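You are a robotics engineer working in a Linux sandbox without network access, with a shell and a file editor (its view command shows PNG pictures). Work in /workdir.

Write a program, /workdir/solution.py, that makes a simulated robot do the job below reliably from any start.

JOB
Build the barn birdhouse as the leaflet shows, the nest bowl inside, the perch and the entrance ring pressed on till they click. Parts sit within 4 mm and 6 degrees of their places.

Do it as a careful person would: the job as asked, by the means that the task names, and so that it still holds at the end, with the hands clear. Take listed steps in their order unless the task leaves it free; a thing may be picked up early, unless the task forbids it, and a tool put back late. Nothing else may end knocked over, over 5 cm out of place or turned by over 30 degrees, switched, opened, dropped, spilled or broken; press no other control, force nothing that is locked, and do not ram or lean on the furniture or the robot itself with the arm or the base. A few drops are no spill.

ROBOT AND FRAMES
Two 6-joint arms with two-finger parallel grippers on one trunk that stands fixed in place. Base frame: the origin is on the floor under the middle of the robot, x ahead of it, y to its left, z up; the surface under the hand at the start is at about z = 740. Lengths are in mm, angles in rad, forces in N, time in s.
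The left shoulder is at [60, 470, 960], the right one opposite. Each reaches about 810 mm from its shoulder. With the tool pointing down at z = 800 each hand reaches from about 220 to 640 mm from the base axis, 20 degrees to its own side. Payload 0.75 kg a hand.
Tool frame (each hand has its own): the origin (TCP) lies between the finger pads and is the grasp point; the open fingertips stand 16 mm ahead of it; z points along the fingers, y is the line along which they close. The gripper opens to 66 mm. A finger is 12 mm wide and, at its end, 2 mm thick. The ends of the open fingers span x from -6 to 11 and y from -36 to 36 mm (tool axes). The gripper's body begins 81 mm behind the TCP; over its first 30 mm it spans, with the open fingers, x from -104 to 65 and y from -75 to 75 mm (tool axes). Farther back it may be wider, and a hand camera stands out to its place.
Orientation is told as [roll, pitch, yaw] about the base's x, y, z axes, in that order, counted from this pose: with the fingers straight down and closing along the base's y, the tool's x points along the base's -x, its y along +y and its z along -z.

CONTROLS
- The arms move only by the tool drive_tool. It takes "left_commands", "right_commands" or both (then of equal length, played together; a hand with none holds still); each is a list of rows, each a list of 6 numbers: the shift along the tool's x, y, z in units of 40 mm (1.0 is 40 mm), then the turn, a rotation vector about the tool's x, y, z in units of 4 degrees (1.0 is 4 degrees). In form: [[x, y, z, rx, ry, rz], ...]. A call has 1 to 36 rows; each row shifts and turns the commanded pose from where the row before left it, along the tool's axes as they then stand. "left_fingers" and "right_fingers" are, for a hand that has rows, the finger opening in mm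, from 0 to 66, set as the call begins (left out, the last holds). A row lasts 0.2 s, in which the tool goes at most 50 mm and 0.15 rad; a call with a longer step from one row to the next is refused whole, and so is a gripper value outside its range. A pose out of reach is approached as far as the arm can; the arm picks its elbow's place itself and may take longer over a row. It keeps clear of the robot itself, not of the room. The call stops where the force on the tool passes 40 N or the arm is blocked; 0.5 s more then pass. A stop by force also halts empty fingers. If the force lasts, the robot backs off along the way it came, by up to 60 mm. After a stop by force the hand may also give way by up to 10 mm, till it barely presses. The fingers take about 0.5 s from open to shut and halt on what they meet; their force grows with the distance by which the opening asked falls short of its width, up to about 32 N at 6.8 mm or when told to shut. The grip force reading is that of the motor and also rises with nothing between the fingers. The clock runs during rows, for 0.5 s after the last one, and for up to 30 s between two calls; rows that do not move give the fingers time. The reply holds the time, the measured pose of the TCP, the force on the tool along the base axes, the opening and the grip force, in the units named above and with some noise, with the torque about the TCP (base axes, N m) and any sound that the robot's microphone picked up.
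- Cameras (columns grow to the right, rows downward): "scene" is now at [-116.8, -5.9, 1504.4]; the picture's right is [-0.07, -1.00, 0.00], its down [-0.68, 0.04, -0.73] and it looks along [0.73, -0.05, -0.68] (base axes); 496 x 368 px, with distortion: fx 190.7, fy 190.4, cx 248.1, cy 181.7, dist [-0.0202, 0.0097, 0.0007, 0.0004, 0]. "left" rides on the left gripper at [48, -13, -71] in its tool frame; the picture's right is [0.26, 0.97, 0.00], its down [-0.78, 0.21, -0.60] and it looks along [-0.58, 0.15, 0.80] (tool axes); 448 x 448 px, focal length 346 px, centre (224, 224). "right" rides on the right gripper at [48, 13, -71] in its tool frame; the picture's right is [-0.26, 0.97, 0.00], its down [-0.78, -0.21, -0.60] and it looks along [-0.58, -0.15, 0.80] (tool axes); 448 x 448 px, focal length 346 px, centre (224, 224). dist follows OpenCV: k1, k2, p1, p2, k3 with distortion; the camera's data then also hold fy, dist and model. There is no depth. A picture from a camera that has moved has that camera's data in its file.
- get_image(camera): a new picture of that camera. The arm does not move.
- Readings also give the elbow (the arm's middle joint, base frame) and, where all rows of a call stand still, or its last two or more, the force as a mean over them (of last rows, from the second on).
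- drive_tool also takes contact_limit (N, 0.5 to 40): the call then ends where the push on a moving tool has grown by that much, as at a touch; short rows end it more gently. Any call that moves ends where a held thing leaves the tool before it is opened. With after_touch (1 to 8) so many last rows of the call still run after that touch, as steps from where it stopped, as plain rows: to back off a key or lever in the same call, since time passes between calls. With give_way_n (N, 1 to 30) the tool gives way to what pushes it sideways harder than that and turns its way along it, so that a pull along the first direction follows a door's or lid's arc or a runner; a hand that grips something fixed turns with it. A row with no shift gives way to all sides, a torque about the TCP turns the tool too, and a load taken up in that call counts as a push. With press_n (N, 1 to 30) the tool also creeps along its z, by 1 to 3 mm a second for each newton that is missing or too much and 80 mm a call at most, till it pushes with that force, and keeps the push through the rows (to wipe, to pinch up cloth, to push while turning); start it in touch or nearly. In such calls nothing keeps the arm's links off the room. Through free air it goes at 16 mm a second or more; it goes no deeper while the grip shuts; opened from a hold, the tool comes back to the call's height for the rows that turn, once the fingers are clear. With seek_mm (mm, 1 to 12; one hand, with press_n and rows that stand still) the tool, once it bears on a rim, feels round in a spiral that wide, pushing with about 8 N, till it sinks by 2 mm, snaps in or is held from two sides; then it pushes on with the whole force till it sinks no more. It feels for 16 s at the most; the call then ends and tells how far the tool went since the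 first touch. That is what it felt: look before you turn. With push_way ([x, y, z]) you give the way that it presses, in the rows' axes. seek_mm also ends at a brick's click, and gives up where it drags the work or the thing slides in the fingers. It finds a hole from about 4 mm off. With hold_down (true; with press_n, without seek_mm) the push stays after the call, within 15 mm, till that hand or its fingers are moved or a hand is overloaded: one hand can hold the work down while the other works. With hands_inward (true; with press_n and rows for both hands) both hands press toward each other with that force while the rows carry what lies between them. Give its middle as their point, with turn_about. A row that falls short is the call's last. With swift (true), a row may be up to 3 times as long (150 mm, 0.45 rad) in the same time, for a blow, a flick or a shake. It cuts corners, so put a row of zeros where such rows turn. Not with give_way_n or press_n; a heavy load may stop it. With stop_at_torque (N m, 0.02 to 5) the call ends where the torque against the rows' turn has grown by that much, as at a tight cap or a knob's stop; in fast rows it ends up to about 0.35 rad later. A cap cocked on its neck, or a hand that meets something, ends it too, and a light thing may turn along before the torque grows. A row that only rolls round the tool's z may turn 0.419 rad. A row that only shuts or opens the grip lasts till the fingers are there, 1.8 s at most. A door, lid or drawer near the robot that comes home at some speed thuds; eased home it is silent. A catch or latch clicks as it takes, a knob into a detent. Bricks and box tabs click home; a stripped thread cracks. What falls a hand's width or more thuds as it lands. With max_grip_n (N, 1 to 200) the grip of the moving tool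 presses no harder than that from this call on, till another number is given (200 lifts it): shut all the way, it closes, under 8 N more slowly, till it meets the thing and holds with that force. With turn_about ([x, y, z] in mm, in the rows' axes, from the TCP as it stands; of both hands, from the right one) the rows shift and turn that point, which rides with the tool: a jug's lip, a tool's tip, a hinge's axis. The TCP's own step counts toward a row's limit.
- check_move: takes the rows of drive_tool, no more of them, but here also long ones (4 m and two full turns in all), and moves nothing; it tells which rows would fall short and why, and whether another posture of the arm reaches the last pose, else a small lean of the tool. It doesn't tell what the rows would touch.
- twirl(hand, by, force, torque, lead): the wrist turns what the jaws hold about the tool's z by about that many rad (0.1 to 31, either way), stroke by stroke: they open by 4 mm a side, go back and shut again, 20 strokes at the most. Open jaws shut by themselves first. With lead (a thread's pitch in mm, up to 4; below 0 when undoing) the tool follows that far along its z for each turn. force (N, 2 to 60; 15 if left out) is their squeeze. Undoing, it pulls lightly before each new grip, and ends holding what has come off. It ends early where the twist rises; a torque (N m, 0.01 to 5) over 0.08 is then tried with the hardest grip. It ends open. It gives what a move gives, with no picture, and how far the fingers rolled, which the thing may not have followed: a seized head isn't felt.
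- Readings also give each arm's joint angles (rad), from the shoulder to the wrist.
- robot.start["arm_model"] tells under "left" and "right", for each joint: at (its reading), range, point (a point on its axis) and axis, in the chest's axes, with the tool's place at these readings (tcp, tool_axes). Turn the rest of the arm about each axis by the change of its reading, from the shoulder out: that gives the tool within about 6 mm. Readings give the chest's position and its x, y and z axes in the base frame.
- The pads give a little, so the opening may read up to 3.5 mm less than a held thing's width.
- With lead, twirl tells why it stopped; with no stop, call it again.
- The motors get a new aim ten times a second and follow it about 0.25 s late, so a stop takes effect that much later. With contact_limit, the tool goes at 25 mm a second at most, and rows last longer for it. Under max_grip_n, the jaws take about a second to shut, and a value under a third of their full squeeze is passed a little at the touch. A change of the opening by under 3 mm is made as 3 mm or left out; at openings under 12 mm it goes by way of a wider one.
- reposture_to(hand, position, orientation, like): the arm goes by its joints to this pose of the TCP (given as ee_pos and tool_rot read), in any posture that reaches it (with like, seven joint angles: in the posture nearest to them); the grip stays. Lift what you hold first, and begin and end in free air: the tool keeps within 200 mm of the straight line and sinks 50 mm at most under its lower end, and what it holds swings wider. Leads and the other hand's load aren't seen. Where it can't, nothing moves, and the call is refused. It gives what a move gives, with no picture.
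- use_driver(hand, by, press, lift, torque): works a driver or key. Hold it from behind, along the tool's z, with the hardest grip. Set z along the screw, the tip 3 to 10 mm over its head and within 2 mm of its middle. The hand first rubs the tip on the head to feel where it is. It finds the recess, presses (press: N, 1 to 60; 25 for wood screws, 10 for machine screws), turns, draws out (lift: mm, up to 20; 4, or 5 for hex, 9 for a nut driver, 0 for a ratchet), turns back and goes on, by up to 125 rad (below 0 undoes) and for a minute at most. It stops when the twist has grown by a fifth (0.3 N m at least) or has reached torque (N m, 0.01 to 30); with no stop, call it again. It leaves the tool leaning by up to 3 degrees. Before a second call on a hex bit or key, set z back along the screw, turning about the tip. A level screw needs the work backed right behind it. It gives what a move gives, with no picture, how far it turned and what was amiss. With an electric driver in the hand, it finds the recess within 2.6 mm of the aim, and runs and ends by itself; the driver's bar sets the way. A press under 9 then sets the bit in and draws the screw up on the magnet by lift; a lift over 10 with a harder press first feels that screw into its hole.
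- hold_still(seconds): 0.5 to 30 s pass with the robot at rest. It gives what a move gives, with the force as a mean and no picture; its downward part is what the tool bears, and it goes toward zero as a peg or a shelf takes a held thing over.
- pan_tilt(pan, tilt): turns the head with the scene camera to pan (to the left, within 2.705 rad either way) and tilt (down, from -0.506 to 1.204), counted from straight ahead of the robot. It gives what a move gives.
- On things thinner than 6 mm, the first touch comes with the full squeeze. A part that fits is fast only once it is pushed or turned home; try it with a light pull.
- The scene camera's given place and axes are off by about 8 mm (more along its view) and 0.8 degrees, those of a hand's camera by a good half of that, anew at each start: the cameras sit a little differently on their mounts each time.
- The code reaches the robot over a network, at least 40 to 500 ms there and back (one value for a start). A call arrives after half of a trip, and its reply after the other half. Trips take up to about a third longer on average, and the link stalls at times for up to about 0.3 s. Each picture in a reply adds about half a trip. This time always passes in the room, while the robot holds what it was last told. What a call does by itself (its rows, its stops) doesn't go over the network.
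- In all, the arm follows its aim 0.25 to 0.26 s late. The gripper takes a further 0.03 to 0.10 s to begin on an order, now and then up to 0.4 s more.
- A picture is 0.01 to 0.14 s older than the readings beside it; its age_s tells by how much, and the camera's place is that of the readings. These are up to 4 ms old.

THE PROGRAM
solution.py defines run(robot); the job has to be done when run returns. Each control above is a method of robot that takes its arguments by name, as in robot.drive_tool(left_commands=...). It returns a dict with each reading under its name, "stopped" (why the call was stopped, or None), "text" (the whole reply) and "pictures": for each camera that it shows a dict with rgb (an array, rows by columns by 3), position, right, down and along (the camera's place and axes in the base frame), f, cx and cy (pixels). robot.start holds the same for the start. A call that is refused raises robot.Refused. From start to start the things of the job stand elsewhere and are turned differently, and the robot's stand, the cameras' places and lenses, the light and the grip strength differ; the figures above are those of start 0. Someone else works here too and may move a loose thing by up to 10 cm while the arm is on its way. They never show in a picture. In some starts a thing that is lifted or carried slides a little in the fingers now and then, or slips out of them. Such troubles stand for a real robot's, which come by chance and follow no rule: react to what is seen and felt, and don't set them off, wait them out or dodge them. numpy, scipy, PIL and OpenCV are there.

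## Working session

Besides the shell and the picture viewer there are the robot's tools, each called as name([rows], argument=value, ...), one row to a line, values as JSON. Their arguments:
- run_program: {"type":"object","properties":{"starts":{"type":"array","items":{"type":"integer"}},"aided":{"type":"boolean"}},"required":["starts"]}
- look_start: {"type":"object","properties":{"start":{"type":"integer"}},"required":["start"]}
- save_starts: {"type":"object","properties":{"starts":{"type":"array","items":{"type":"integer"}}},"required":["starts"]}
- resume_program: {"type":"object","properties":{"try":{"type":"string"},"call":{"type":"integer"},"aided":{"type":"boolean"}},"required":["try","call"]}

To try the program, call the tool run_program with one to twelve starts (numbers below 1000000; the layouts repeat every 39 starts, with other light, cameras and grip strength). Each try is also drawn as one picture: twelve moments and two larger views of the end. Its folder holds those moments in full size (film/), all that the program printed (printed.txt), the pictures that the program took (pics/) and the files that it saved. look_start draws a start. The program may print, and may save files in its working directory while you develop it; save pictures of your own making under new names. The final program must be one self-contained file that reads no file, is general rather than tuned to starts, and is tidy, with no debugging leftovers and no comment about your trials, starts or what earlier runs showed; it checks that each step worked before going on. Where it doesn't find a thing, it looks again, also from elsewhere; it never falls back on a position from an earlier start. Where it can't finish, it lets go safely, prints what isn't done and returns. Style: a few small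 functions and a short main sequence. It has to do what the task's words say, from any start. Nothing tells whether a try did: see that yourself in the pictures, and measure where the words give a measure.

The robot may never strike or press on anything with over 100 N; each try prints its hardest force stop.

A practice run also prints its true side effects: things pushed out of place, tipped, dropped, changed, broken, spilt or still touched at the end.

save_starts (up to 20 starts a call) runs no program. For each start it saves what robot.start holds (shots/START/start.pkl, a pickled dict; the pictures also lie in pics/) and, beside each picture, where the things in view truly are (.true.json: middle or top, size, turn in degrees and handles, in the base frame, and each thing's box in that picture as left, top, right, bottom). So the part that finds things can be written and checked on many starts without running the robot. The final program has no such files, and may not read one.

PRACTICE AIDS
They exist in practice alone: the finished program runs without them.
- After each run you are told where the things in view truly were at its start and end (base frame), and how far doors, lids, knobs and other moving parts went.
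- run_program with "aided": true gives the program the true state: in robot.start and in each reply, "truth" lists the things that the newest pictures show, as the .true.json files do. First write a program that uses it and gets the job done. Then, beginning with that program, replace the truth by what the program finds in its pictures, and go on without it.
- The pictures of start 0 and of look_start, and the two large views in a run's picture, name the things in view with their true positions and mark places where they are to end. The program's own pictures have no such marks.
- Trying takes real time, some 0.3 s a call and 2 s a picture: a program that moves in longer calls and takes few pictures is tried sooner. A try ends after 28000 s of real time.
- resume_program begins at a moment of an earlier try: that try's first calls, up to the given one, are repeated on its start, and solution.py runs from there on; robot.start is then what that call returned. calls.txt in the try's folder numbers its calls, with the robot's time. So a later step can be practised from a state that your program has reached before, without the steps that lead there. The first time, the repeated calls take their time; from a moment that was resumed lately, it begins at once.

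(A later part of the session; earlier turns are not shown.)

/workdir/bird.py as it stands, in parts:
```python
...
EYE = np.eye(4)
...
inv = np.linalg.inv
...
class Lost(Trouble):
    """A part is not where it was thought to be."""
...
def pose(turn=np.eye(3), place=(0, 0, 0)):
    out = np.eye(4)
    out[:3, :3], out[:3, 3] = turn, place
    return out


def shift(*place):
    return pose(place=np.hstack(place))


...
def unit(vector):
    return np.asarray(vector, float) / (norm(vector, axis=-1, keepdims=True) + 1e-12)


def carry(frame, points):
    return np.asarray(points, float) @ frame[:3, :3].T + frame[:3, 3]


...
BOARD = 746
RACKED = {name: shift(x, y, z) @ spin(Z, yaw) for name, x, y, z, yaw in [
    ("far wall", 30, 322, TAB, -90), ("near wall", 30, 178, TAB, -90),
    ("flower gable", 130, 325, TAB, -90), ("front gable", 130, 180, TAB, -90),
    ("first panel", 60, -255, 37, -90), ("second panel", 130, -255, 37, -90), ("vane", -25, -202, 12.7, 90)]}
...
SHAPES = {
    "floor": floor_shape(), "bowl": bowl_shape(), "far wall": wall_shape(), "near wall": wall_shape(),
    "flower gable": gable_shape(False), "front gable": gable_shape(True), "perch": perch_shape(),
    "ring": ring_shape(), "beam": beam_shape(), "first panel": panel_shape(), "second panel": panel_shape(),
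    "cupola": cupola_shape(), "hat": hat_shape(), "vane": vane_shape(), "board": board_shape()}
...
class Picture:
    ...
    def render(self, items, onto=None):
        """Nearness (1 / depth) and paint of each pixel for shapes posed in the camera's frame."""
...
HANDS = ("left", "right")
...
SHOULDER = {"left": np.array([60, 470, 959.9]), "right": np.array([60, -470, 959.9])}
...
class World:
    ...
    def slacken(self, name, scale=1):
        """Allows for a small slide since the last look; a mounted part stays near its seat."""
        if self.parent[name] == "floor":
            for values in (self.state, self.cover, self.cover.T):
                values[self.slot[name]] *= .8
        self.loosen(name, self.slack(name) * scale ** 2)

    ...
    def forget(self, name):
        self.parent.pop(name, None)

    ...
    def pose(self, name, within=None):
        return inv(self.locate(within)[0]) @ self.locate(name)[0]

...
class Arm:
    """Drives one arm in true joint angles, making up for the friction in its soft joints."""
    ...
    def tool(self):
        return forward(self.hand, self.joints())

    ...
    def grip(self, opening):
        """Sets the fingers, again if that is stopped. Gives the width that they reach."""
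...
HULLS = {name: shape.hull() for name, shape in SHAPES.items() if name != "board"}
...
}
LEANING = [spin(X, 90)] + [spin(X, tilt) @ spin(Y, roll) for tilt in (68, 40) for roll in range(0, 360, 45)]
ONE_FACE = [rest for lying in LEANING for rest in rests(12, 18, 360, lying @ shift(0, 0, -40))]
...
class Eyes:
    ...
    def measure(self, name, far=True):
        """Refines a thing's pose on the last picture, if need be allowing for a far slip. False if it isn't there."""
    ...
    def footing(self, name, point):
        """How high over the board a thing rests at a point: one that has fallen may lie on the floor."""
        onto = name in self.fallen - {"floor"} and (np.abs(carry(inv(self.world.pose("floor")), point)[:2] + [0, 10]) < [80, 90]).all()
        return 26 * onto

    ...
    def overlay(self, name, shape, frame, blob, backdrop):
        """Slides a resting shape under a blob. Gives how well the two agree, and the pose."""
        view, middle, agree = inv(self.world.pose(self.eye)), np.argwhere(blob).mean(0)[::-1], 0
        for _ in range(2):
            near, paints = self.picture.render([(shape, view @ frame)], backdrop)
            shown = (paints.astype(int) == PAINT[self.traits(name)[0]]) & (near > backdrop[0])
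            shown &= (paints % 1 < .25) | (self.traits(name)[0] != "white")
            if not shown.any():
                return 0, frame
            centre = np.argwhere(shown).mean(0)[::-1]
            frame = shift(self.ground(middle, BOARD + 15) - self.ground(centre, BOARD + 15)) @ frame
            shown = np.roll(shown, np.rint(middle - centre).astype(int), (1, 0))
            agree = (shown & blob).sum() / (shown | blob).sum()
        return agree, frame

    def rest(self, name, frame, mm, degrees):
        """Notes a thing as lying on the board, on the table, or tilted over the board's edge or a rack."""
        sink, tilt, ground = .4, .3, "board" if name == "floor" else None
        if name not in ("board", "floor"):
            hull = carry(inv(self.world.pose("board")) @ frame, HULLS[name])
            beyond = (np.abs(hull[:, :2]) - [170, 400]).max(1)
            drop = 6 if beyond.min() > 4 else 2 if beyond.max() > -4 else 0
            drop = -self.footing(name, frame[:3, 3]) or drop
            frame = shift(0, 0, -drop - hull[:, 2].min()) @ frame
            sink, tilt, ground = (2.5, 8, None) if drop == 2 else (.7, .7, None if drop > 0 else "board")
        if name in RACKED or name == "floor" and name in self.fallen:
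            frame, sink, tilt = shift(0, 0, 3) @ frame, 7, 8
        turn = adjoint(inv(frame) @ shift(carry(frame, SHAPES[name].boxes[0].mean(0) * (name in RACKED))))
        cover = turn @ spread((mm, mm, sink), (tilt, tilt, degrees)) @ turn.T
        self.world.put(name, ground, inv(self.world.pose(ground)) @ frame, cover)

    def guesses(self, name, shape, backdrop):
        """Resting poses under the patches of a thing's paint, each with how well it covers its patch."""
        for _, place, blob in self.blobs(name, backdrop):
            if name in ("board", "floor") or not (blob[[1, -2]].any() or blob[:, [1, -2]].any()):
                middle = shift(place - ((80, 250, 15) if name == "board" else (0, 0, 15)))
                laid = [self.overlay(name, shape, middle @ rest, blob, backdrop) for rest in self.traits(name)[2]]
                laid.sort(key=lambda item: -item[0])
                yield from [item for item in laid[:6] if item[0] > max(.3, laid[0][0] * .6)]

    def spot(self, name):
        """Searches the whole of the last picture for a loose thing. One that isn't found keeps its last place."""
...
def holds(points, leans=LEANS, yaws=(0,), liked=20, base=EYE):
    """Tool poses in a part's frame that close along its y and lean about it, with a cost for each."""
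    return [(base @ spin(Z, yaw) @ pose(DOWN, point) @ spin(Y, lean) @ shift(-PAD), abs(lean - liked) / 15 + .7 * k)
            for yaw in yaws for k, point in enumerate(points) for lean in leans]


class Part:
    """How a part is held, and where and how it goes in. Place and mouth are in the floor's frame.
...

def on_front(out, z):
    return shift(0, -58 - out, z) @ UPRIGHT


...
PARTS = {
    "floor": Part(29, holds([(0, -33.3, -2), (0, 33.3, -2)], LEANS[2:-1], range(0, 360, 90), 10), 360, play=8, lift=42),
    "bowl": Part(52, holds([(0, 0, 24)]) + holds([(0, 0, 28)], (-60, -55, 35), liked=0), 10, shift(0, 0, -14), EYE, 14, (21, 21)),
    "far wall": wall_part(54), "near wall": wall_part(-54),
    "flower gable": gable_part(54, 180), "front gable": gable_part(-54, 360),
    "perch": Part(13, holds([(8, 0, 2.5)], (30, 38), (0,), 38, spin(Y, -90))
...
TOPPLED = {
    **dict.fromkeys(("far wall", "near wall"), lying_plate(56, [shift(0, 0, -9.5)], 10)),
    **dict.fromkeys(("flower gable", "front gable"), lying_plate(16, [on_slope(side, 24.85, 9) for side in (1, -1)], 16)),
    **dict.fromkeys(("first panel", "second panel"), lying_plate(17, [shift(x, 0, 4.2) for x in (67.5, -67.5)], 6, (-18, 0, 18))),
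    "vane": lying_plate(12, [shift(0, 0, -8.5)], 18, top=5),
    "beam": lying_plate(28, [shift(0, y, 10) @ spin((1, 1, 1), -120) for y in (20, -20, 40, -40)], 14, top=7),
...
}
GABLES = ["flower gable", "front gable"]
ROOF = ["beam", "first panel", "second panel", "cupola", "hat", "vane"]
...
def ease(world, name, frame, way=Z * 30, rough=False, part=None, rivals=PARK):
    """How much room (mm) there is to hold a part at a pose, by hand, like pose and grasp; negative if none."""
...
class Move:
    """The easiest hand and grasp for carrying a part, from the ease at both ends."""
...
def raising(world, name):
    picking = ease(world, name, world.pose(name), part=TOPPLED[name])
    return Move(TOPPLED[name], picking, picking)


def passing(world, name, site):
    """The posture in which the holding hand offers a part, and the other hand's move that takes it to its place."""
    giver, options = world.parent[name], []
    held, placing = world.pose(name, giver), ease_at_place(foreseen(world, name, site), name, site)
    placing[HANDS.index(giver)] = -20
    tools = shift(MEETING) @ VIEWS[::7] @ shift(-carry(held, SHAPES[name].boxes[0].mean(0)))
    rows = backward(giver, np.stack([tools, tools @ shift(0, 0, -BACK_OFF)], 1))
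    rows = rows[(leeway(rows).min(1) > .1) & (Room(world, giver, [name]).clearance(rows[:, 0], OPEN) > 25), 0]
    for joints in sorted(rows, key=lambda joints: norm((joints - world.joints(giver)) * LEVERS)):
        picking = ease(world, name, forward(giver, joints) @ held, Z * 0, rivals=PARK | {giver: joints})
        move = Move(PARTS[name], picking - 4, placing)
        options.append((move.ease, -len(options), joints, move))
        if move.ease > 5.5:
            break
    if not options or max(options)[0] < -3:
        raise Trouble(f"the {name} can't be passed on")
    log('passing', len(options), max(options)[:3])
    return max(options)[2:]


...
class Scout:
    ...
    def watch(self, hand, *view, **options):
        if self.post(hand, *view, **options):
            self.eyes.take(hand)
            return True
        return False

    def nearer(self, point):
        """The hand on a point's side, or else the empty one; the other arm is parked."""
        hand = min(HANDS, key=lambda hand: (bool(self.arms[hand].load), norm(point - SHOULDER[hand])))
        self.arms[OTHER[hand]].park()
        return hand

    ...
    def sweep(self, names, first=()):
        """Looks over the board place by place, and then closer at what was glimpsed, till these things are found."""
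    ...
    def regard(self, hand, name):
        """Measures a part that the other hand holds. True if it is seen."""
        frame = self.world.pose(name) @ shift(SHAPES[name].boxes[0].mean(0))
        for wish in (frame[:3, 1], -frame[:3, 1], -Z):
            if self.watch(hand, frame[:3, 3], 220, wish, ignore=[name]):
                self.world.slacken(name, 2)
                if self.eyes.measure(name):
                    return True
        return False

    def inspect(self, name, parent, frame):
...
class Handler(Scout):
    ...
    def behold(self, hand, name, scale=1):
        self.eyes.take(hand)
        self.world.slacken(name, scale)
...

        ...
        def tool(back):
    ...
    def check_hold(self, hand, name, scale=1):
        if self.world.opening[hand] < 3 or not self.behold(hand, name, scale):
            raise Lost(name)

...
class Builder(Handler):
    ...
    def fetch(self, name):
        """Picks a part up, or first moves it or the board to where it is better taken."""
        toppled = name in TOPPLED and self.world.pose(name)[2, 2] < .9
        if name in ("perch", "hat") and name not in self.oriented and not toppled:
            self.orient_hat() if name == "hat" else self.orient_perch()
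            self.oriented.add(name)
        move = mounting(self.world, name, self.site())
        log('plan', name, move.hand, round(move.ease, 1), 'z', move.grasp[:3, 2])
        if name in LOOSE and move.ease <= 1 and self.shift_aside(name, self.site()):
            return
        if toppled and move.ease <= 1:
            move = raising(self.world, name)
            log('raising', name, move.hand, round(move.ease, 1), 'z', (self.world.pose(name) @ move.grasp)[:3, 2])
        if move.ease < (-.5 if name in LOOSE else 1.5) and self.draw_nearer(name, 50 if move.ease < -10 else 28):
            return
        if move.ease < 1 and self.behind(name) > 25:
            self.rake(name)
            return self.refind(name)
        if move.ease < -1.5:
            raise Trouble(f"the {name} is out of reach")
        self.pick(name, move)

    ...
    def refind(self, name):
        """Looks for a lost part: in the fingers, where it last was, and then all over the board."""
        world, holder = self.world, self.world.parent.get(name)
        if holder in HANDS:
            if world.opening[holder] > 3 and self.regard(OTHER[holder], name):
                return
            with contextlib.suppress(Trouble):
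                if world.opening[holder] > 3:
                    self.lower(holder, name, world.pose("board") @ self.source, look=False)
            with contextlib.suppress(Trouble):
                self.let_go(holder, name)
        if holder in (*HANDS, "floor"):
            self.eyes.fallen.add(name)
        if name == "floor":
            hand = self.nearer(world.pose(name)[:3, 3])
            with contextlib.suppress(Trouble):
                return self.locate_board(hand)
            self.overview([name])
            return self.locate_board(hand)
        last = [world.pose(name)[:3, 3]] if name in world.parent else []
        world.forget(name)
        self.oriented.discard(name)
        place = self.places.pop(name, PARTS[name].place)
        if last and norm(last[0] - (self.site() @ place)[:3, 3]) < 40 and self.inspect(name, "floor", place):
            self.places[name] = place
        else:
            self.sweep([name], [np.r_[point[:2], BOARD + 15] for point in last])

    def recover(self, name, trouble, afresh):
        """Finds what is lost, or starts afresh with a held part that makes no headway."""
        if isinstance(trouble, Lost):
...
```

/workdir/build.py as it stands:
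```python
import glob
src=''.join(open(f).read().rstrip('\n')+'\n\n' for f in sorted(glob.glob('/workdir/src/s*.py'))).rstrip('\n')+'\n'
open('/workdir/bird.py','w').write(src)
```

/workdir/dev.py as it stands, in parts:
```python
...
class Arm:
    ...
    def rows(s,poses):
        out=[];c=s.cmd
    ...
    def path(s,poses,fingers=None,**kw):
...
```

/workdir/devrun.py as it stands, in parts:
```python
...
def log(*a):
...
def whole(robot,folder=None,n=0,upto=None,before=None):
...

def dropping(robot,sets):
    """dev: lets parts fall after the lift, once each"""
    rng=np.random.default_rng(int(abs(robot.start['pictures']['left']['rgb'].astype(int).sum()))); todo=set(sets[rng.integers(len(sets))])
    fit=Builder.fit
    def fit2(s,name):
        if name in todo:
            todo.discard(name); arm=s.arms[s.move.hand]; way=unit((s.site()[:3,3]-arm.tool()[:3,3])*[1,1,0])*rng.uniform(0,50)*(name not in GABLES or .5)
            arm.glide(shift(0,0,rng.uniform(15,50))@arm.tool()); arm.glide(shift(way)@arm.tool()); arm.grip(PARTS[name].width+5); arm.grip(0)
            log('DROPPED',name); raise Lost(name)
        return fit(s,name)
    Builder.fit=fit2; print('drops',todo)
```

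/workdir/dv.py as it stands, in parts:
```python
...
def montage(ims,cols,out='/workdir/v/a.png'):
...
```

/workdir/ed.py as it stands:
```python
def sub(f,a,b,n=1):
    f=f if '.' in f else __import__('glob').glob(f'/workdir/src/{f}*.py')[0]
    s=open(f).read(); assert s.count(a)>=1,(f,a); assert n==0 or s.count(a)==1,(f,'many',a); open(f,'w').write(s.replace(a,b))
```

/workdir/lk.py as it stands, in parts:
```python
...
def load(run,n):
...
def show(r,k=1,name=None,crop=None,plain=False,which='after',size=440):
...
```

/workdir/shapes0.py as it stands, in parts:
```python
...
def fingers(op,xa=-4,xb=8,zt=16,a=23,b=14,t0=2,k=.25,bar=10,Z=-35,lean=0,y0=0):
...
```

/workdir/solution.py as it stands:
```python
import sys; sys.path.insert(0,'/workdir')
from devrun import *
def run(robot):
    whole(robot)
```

View /workdir/v/a.png

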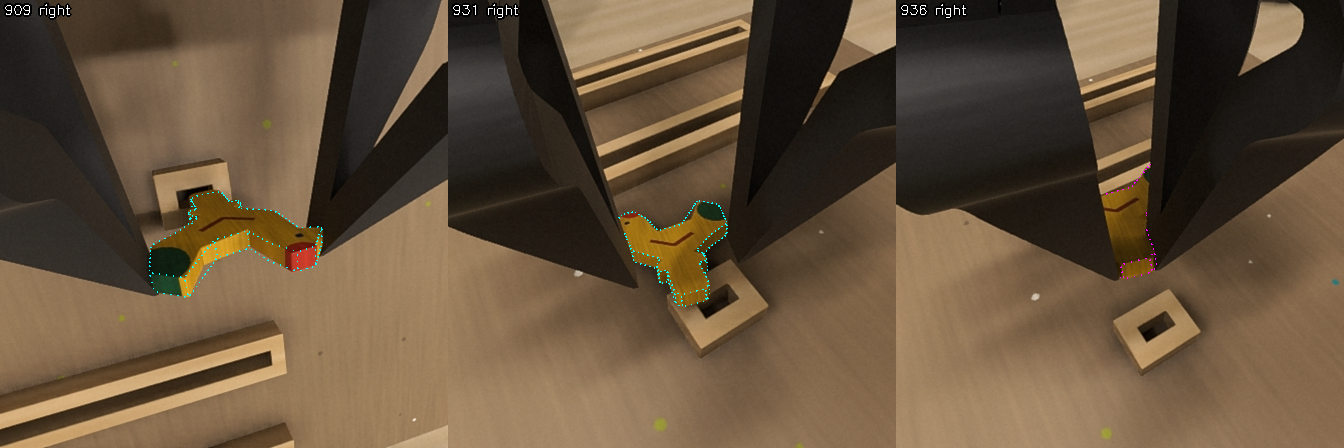

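```bash
cd /workdir && python - <<'E'
from ed import sub
sub('s7','for tilt in (68, 40) for roll in range(0, 360, 45)]','for tilt in (70, 45, 22, 4) for roll in range(0, 360, 30)]')
sub('s7','''        for _ in range(2):
            near, paints = self.picture.render([(shape, view @ frame)], backdrop)
''','''        for _ in range(2):
            frame = self.seated(name, frame)[0]
            near, paints = self.picture.render([(shape, view @ frame)], backdrop)
''')
sub('s7','''    def rest(self, name, frame, mm, degrees):
        """Notes a thing as lying on the board, on the table, or tilted over the board's edge or a rack."""
        sink, tilt, ground = .4, .3, "board" if name == "floor" else None
        if name not in ("board", "floor"):
            hull = carry(inv(self.world.pose("board")) @ frame, HULLS[name])
            beyond = (np.abs(hull[:, :2]) - [170, 400]).max(1)
            drop = 6 if beyond.min() > 4 else 2 if beyond.max() > -4 else 0
            drop = -self.footing(name, frame[:3, 3]) or drop
            frame = shift(0, 0, -drop - hull[:, 2].min()) @ frame
            sink, tilt, ground = (2.5, 8, None) if drop == 2 else (.7, .7, None if drop > 0 else "board")
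''','''    def seated(self, name, frame):
        """A pose let down onto the board, the table or the edge between them; its doubts, and what it moves with."""
        if name in ("board", "floor"):
            return frame, .4, .3, "board" if name == "floor" else None
        hull = carry(inv(self.world.pose("board")) @ frame, HULLS[name])
        beyond, foot = (np.abs(hull[:, :2]) - [170, 400]).max(1), hull[:, 2] < hull[:, 2].min() + 2
        drop = 6 if beyond.min() > 4 else 2 if beyond.max() > -4 else 0
        drop = -self.footing(name, carry(frame, HULLS[name][foot].mean(0))) or drop
        frame = shift(0, 0, -drop - hull[:, 2].min()) @ frame
        return (frame, 2.5, 8, None) if drop == 2 else (frame, .7, .7, None if drop > 0 else "board")

    def rest(self, name, frame, mm, degrees):
        """Notes a thing as resting at about this pose; a plate or a fallen floor may lean on something."""
        frame, sink, tilt, ground = self.seated(name, frame)
''')
sub('s7','laid[:6] if','laid[:20 if name in RACKED else 6] if')
sub('s9','''        """Measures a part that the other hand holds. True if it is seen."""
        frame = self.world.pose(name) @ shift(SHAPES[name].boxes[0].mean(0))
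        for wish in (frame[:3, 1], -frame[:3, 1], -Z):
            if self.watch(hand, frame[:3, 3], 220, wish, ignore=[name]):
                self.world.slacken(name, 2)
                if self.eyes.measure(name):
                    return True
        return False
''','''        """Measures a fallen plate, or a part that the other hand holds, face on. True if it is seen."""
        for side in (1, -1, .3):
            frame = self.world.pose(name) @ shift(SHAPES[name].boxes[0].mean(0))
            facing = frame[:3, 1] * np.sign(frame[:3, 1] @ (unit(frame[:3, 3] - SHOULDER[hand]) - Z))
            if self.watch(hand, frame[:3, 3], 220, facing * side - Z * .6, ignore=[name]):
                self.world.slacken(name, 2)
                if self.eyes.measure(name):
                    return True
                if self.world.parent[name] not in HANDS:
                    self.eyes.spot(name)
        return False
''')
sub('sa','''            self.sweep([name], [np.r_[point[:2], BOARD + 15] for point in last])
''','''            self.sweep([name], [np.r_[point[:2], BOARD + 15] for point in last])
            if name in RACKED and name in world.parent and not self.regard(self.nearer(world.pose(name)[:3, 3]), name):
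                world.forget(name)
''')
sub('sa','''        if self.world.opening[hand] < 3 or not self.behold(hand, name, scale):
''','''        """Measures the held part. One that was picked up as it lay may be hidden by the fingers."""
        if self.world.opening[hand] < 3 or not self.behold(hand, name, scale) and self.move.part is PARTS[name]:
''')
sub('sa','''        toppled = name in TOPPLED and self.world.pose(name)[2, 2] < .9
''','''        toppled = name in TOPPLED and self.world.pose(name)[2, 2] < .9 or name in self.eyes.fallen & {*LEANT}
''')
sub('s8','''def on_front(out, z):''','''def leaning_plate(name):
    """How a plate that stands or leans is held: by its faces, at a corner or halfway up a side."""
    (_, _, low), (x, _, high) = SHAPES[name].boxes[0] + [[10], [-10]]
    return Part(8, [(grasp, cost + z / 30) for z, out in ((low, 135), (low / 2 + high / 2, 90), (high, 45)) for side in (1, -1)
                    for grasp, cost in holds([(side * x, 0, z)], side * np.arange(out - 60, out + 61, 20), (0, 180), side * out)],
                360, lift=45)


def on_front(out, z):''')
sub('s8','''GABLES = ["flower''','''LEANT = {name: leaning_plate(name) for name in RACKED if name != "vane"}
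GABLES = ["flower''')
sub('s8','''    picking = ease(world, name, world.pose(name), part=TOPPLED[name])
    return Move(TOPPLED[name], picking, picking)
''','''    pickings = {kind[name]: ease(world, name, world.pose(name), part=kind[name]) for kind in (LEANT, TOPPLED) if name in kind}
    return max([Move(part, picking, picking) for part, picking in pickings.items()], key=lambda move: min(move.ease, 5))
''')
sub('s8','VIEWS[::7] @ shift(-carry','VIEWS @ shift(-carry')
s=open('devrun.py').read()
s=s[:s.index('def dropping')]+'''def dropping(robot,sets):
    """dev: lets parts fall somewhere on their first carry, once each"""
    rng=np.random.default_rng(int(abs(robot.start['pictures']['left']['rgb'].astype(int).sum()))); todo=set(sets[rng.integers(len(sets))])
    follow=Arm.follow
    def follow2(s,rows,fingers=None,free=True):
        if s.load in todo and free and len(rows)>8:
            name=s.load; todo.discard(name); k=int(rng.uniform(.1,.8)*len(rows))+1
            follow(s,rows[:k]); s.grip(PARTS[name].width+5); s.grip(0)
            log('DROPPED',name,k,len(rows),s.tool()[:3,3]); raise Lost(name)
        return follow(s,rows,fingers,free)
    Arm.follow=follow2; print('drops',todo)
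'''
open('devrun.py','w').write(s)
E
python build.py; cat > t30.py <<'E'
"""t30.py run name n... : spot again on recorded pictures"""
from lk import *
import bird
bird.log=lambda *a: print(*a,end=' ')
np.set_printoptions(precision=2,suppress=True)
run,name=sys.argv[1],sys.argv[2].replace('_',' '); ims=[]
def one(n):
    r=load(run,n); e=r['eyes']; e.fallen={name}; e.world.forget(name); t=time.time()
    ok=e.spot(name); r['fits']=[]
    F=e.world.pose(name) if ok else EYE
    print(n,ok,carry(F,SHAPES[name].boxes[0].mean(0)).round(),'y',F[:3,1],'z',F[:3,2],round(time.time()-t),flush=True)
    return show(r)
from multiprocessing import Pool
cv2.setNumThreads(1)
with Pool(6) as p: montage(p.map(one,sys.argv[3:]),3)
E
nproc; OMP_NUM_THREADS=1 python t30.py 044_start270 far_wall 170 176 200 265 295 299 304 334 338
```

```text
2
spot score far wall 0.16 265 False [ 0.  0. 52.] y [0. 1. 0.] z [0. 0. 1.] 1
spot score far wall 0.63 170 True [489.  59. 804.] y [ 1.   -0.01 -0.  ] z [0.   0.01 1.  ] 48
spot score far wall 0.62 299 True [423.  64. 803.] y [ 1.    0.08 -0.  ] z [0. 0. 1.] 50
spot score far wall 0.6 295 True [403.  55. 816.] y [-0.9  -0.07  0.44] z [ 0.28 -0.86  0.43] 51
spot score far wall 0.9 176 True [490.  61. 809.] y [ 1.   -0.01 -0.  ] z [0. 0. 1.] 51
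spot score far wall 0.6 200 True [489.  62. 808.] y [ 1.   -0.01 -0.  ] z [0. 0. 1.] 52
spot score far wall 0.9 304 True [424.  67. 809.] y [ 1.    0.08 -0.  ] z [0. 0. 1.] 51
spot score far wall 0.58 338 True [423.  65. 804.] y [ 1.    0.08 -0.  ] z [ 0. -0.  1.] 18
spot score far wall 0.59 334 True [423.  67. 809.] y [ 1.    0.08 -0.  ] z [0. 0. 1.] 20
```

```bash
cd /workdir && cat > dropper.py <<'E'
import sys; sys.path.insert(0,'/workdir')
from devrun import *
def run(robot):
    dropping(robot,[['far wall','flower gable','first panel','vane'],['near wall','front gable','second panel'],['first panel','second panel','vane','beam'],['flower gable','front gable','vane'],['far wall','near wall','second panel']])
    whole(robot)
E
cp dropper.py solution.py
```

```text
(no output)
```

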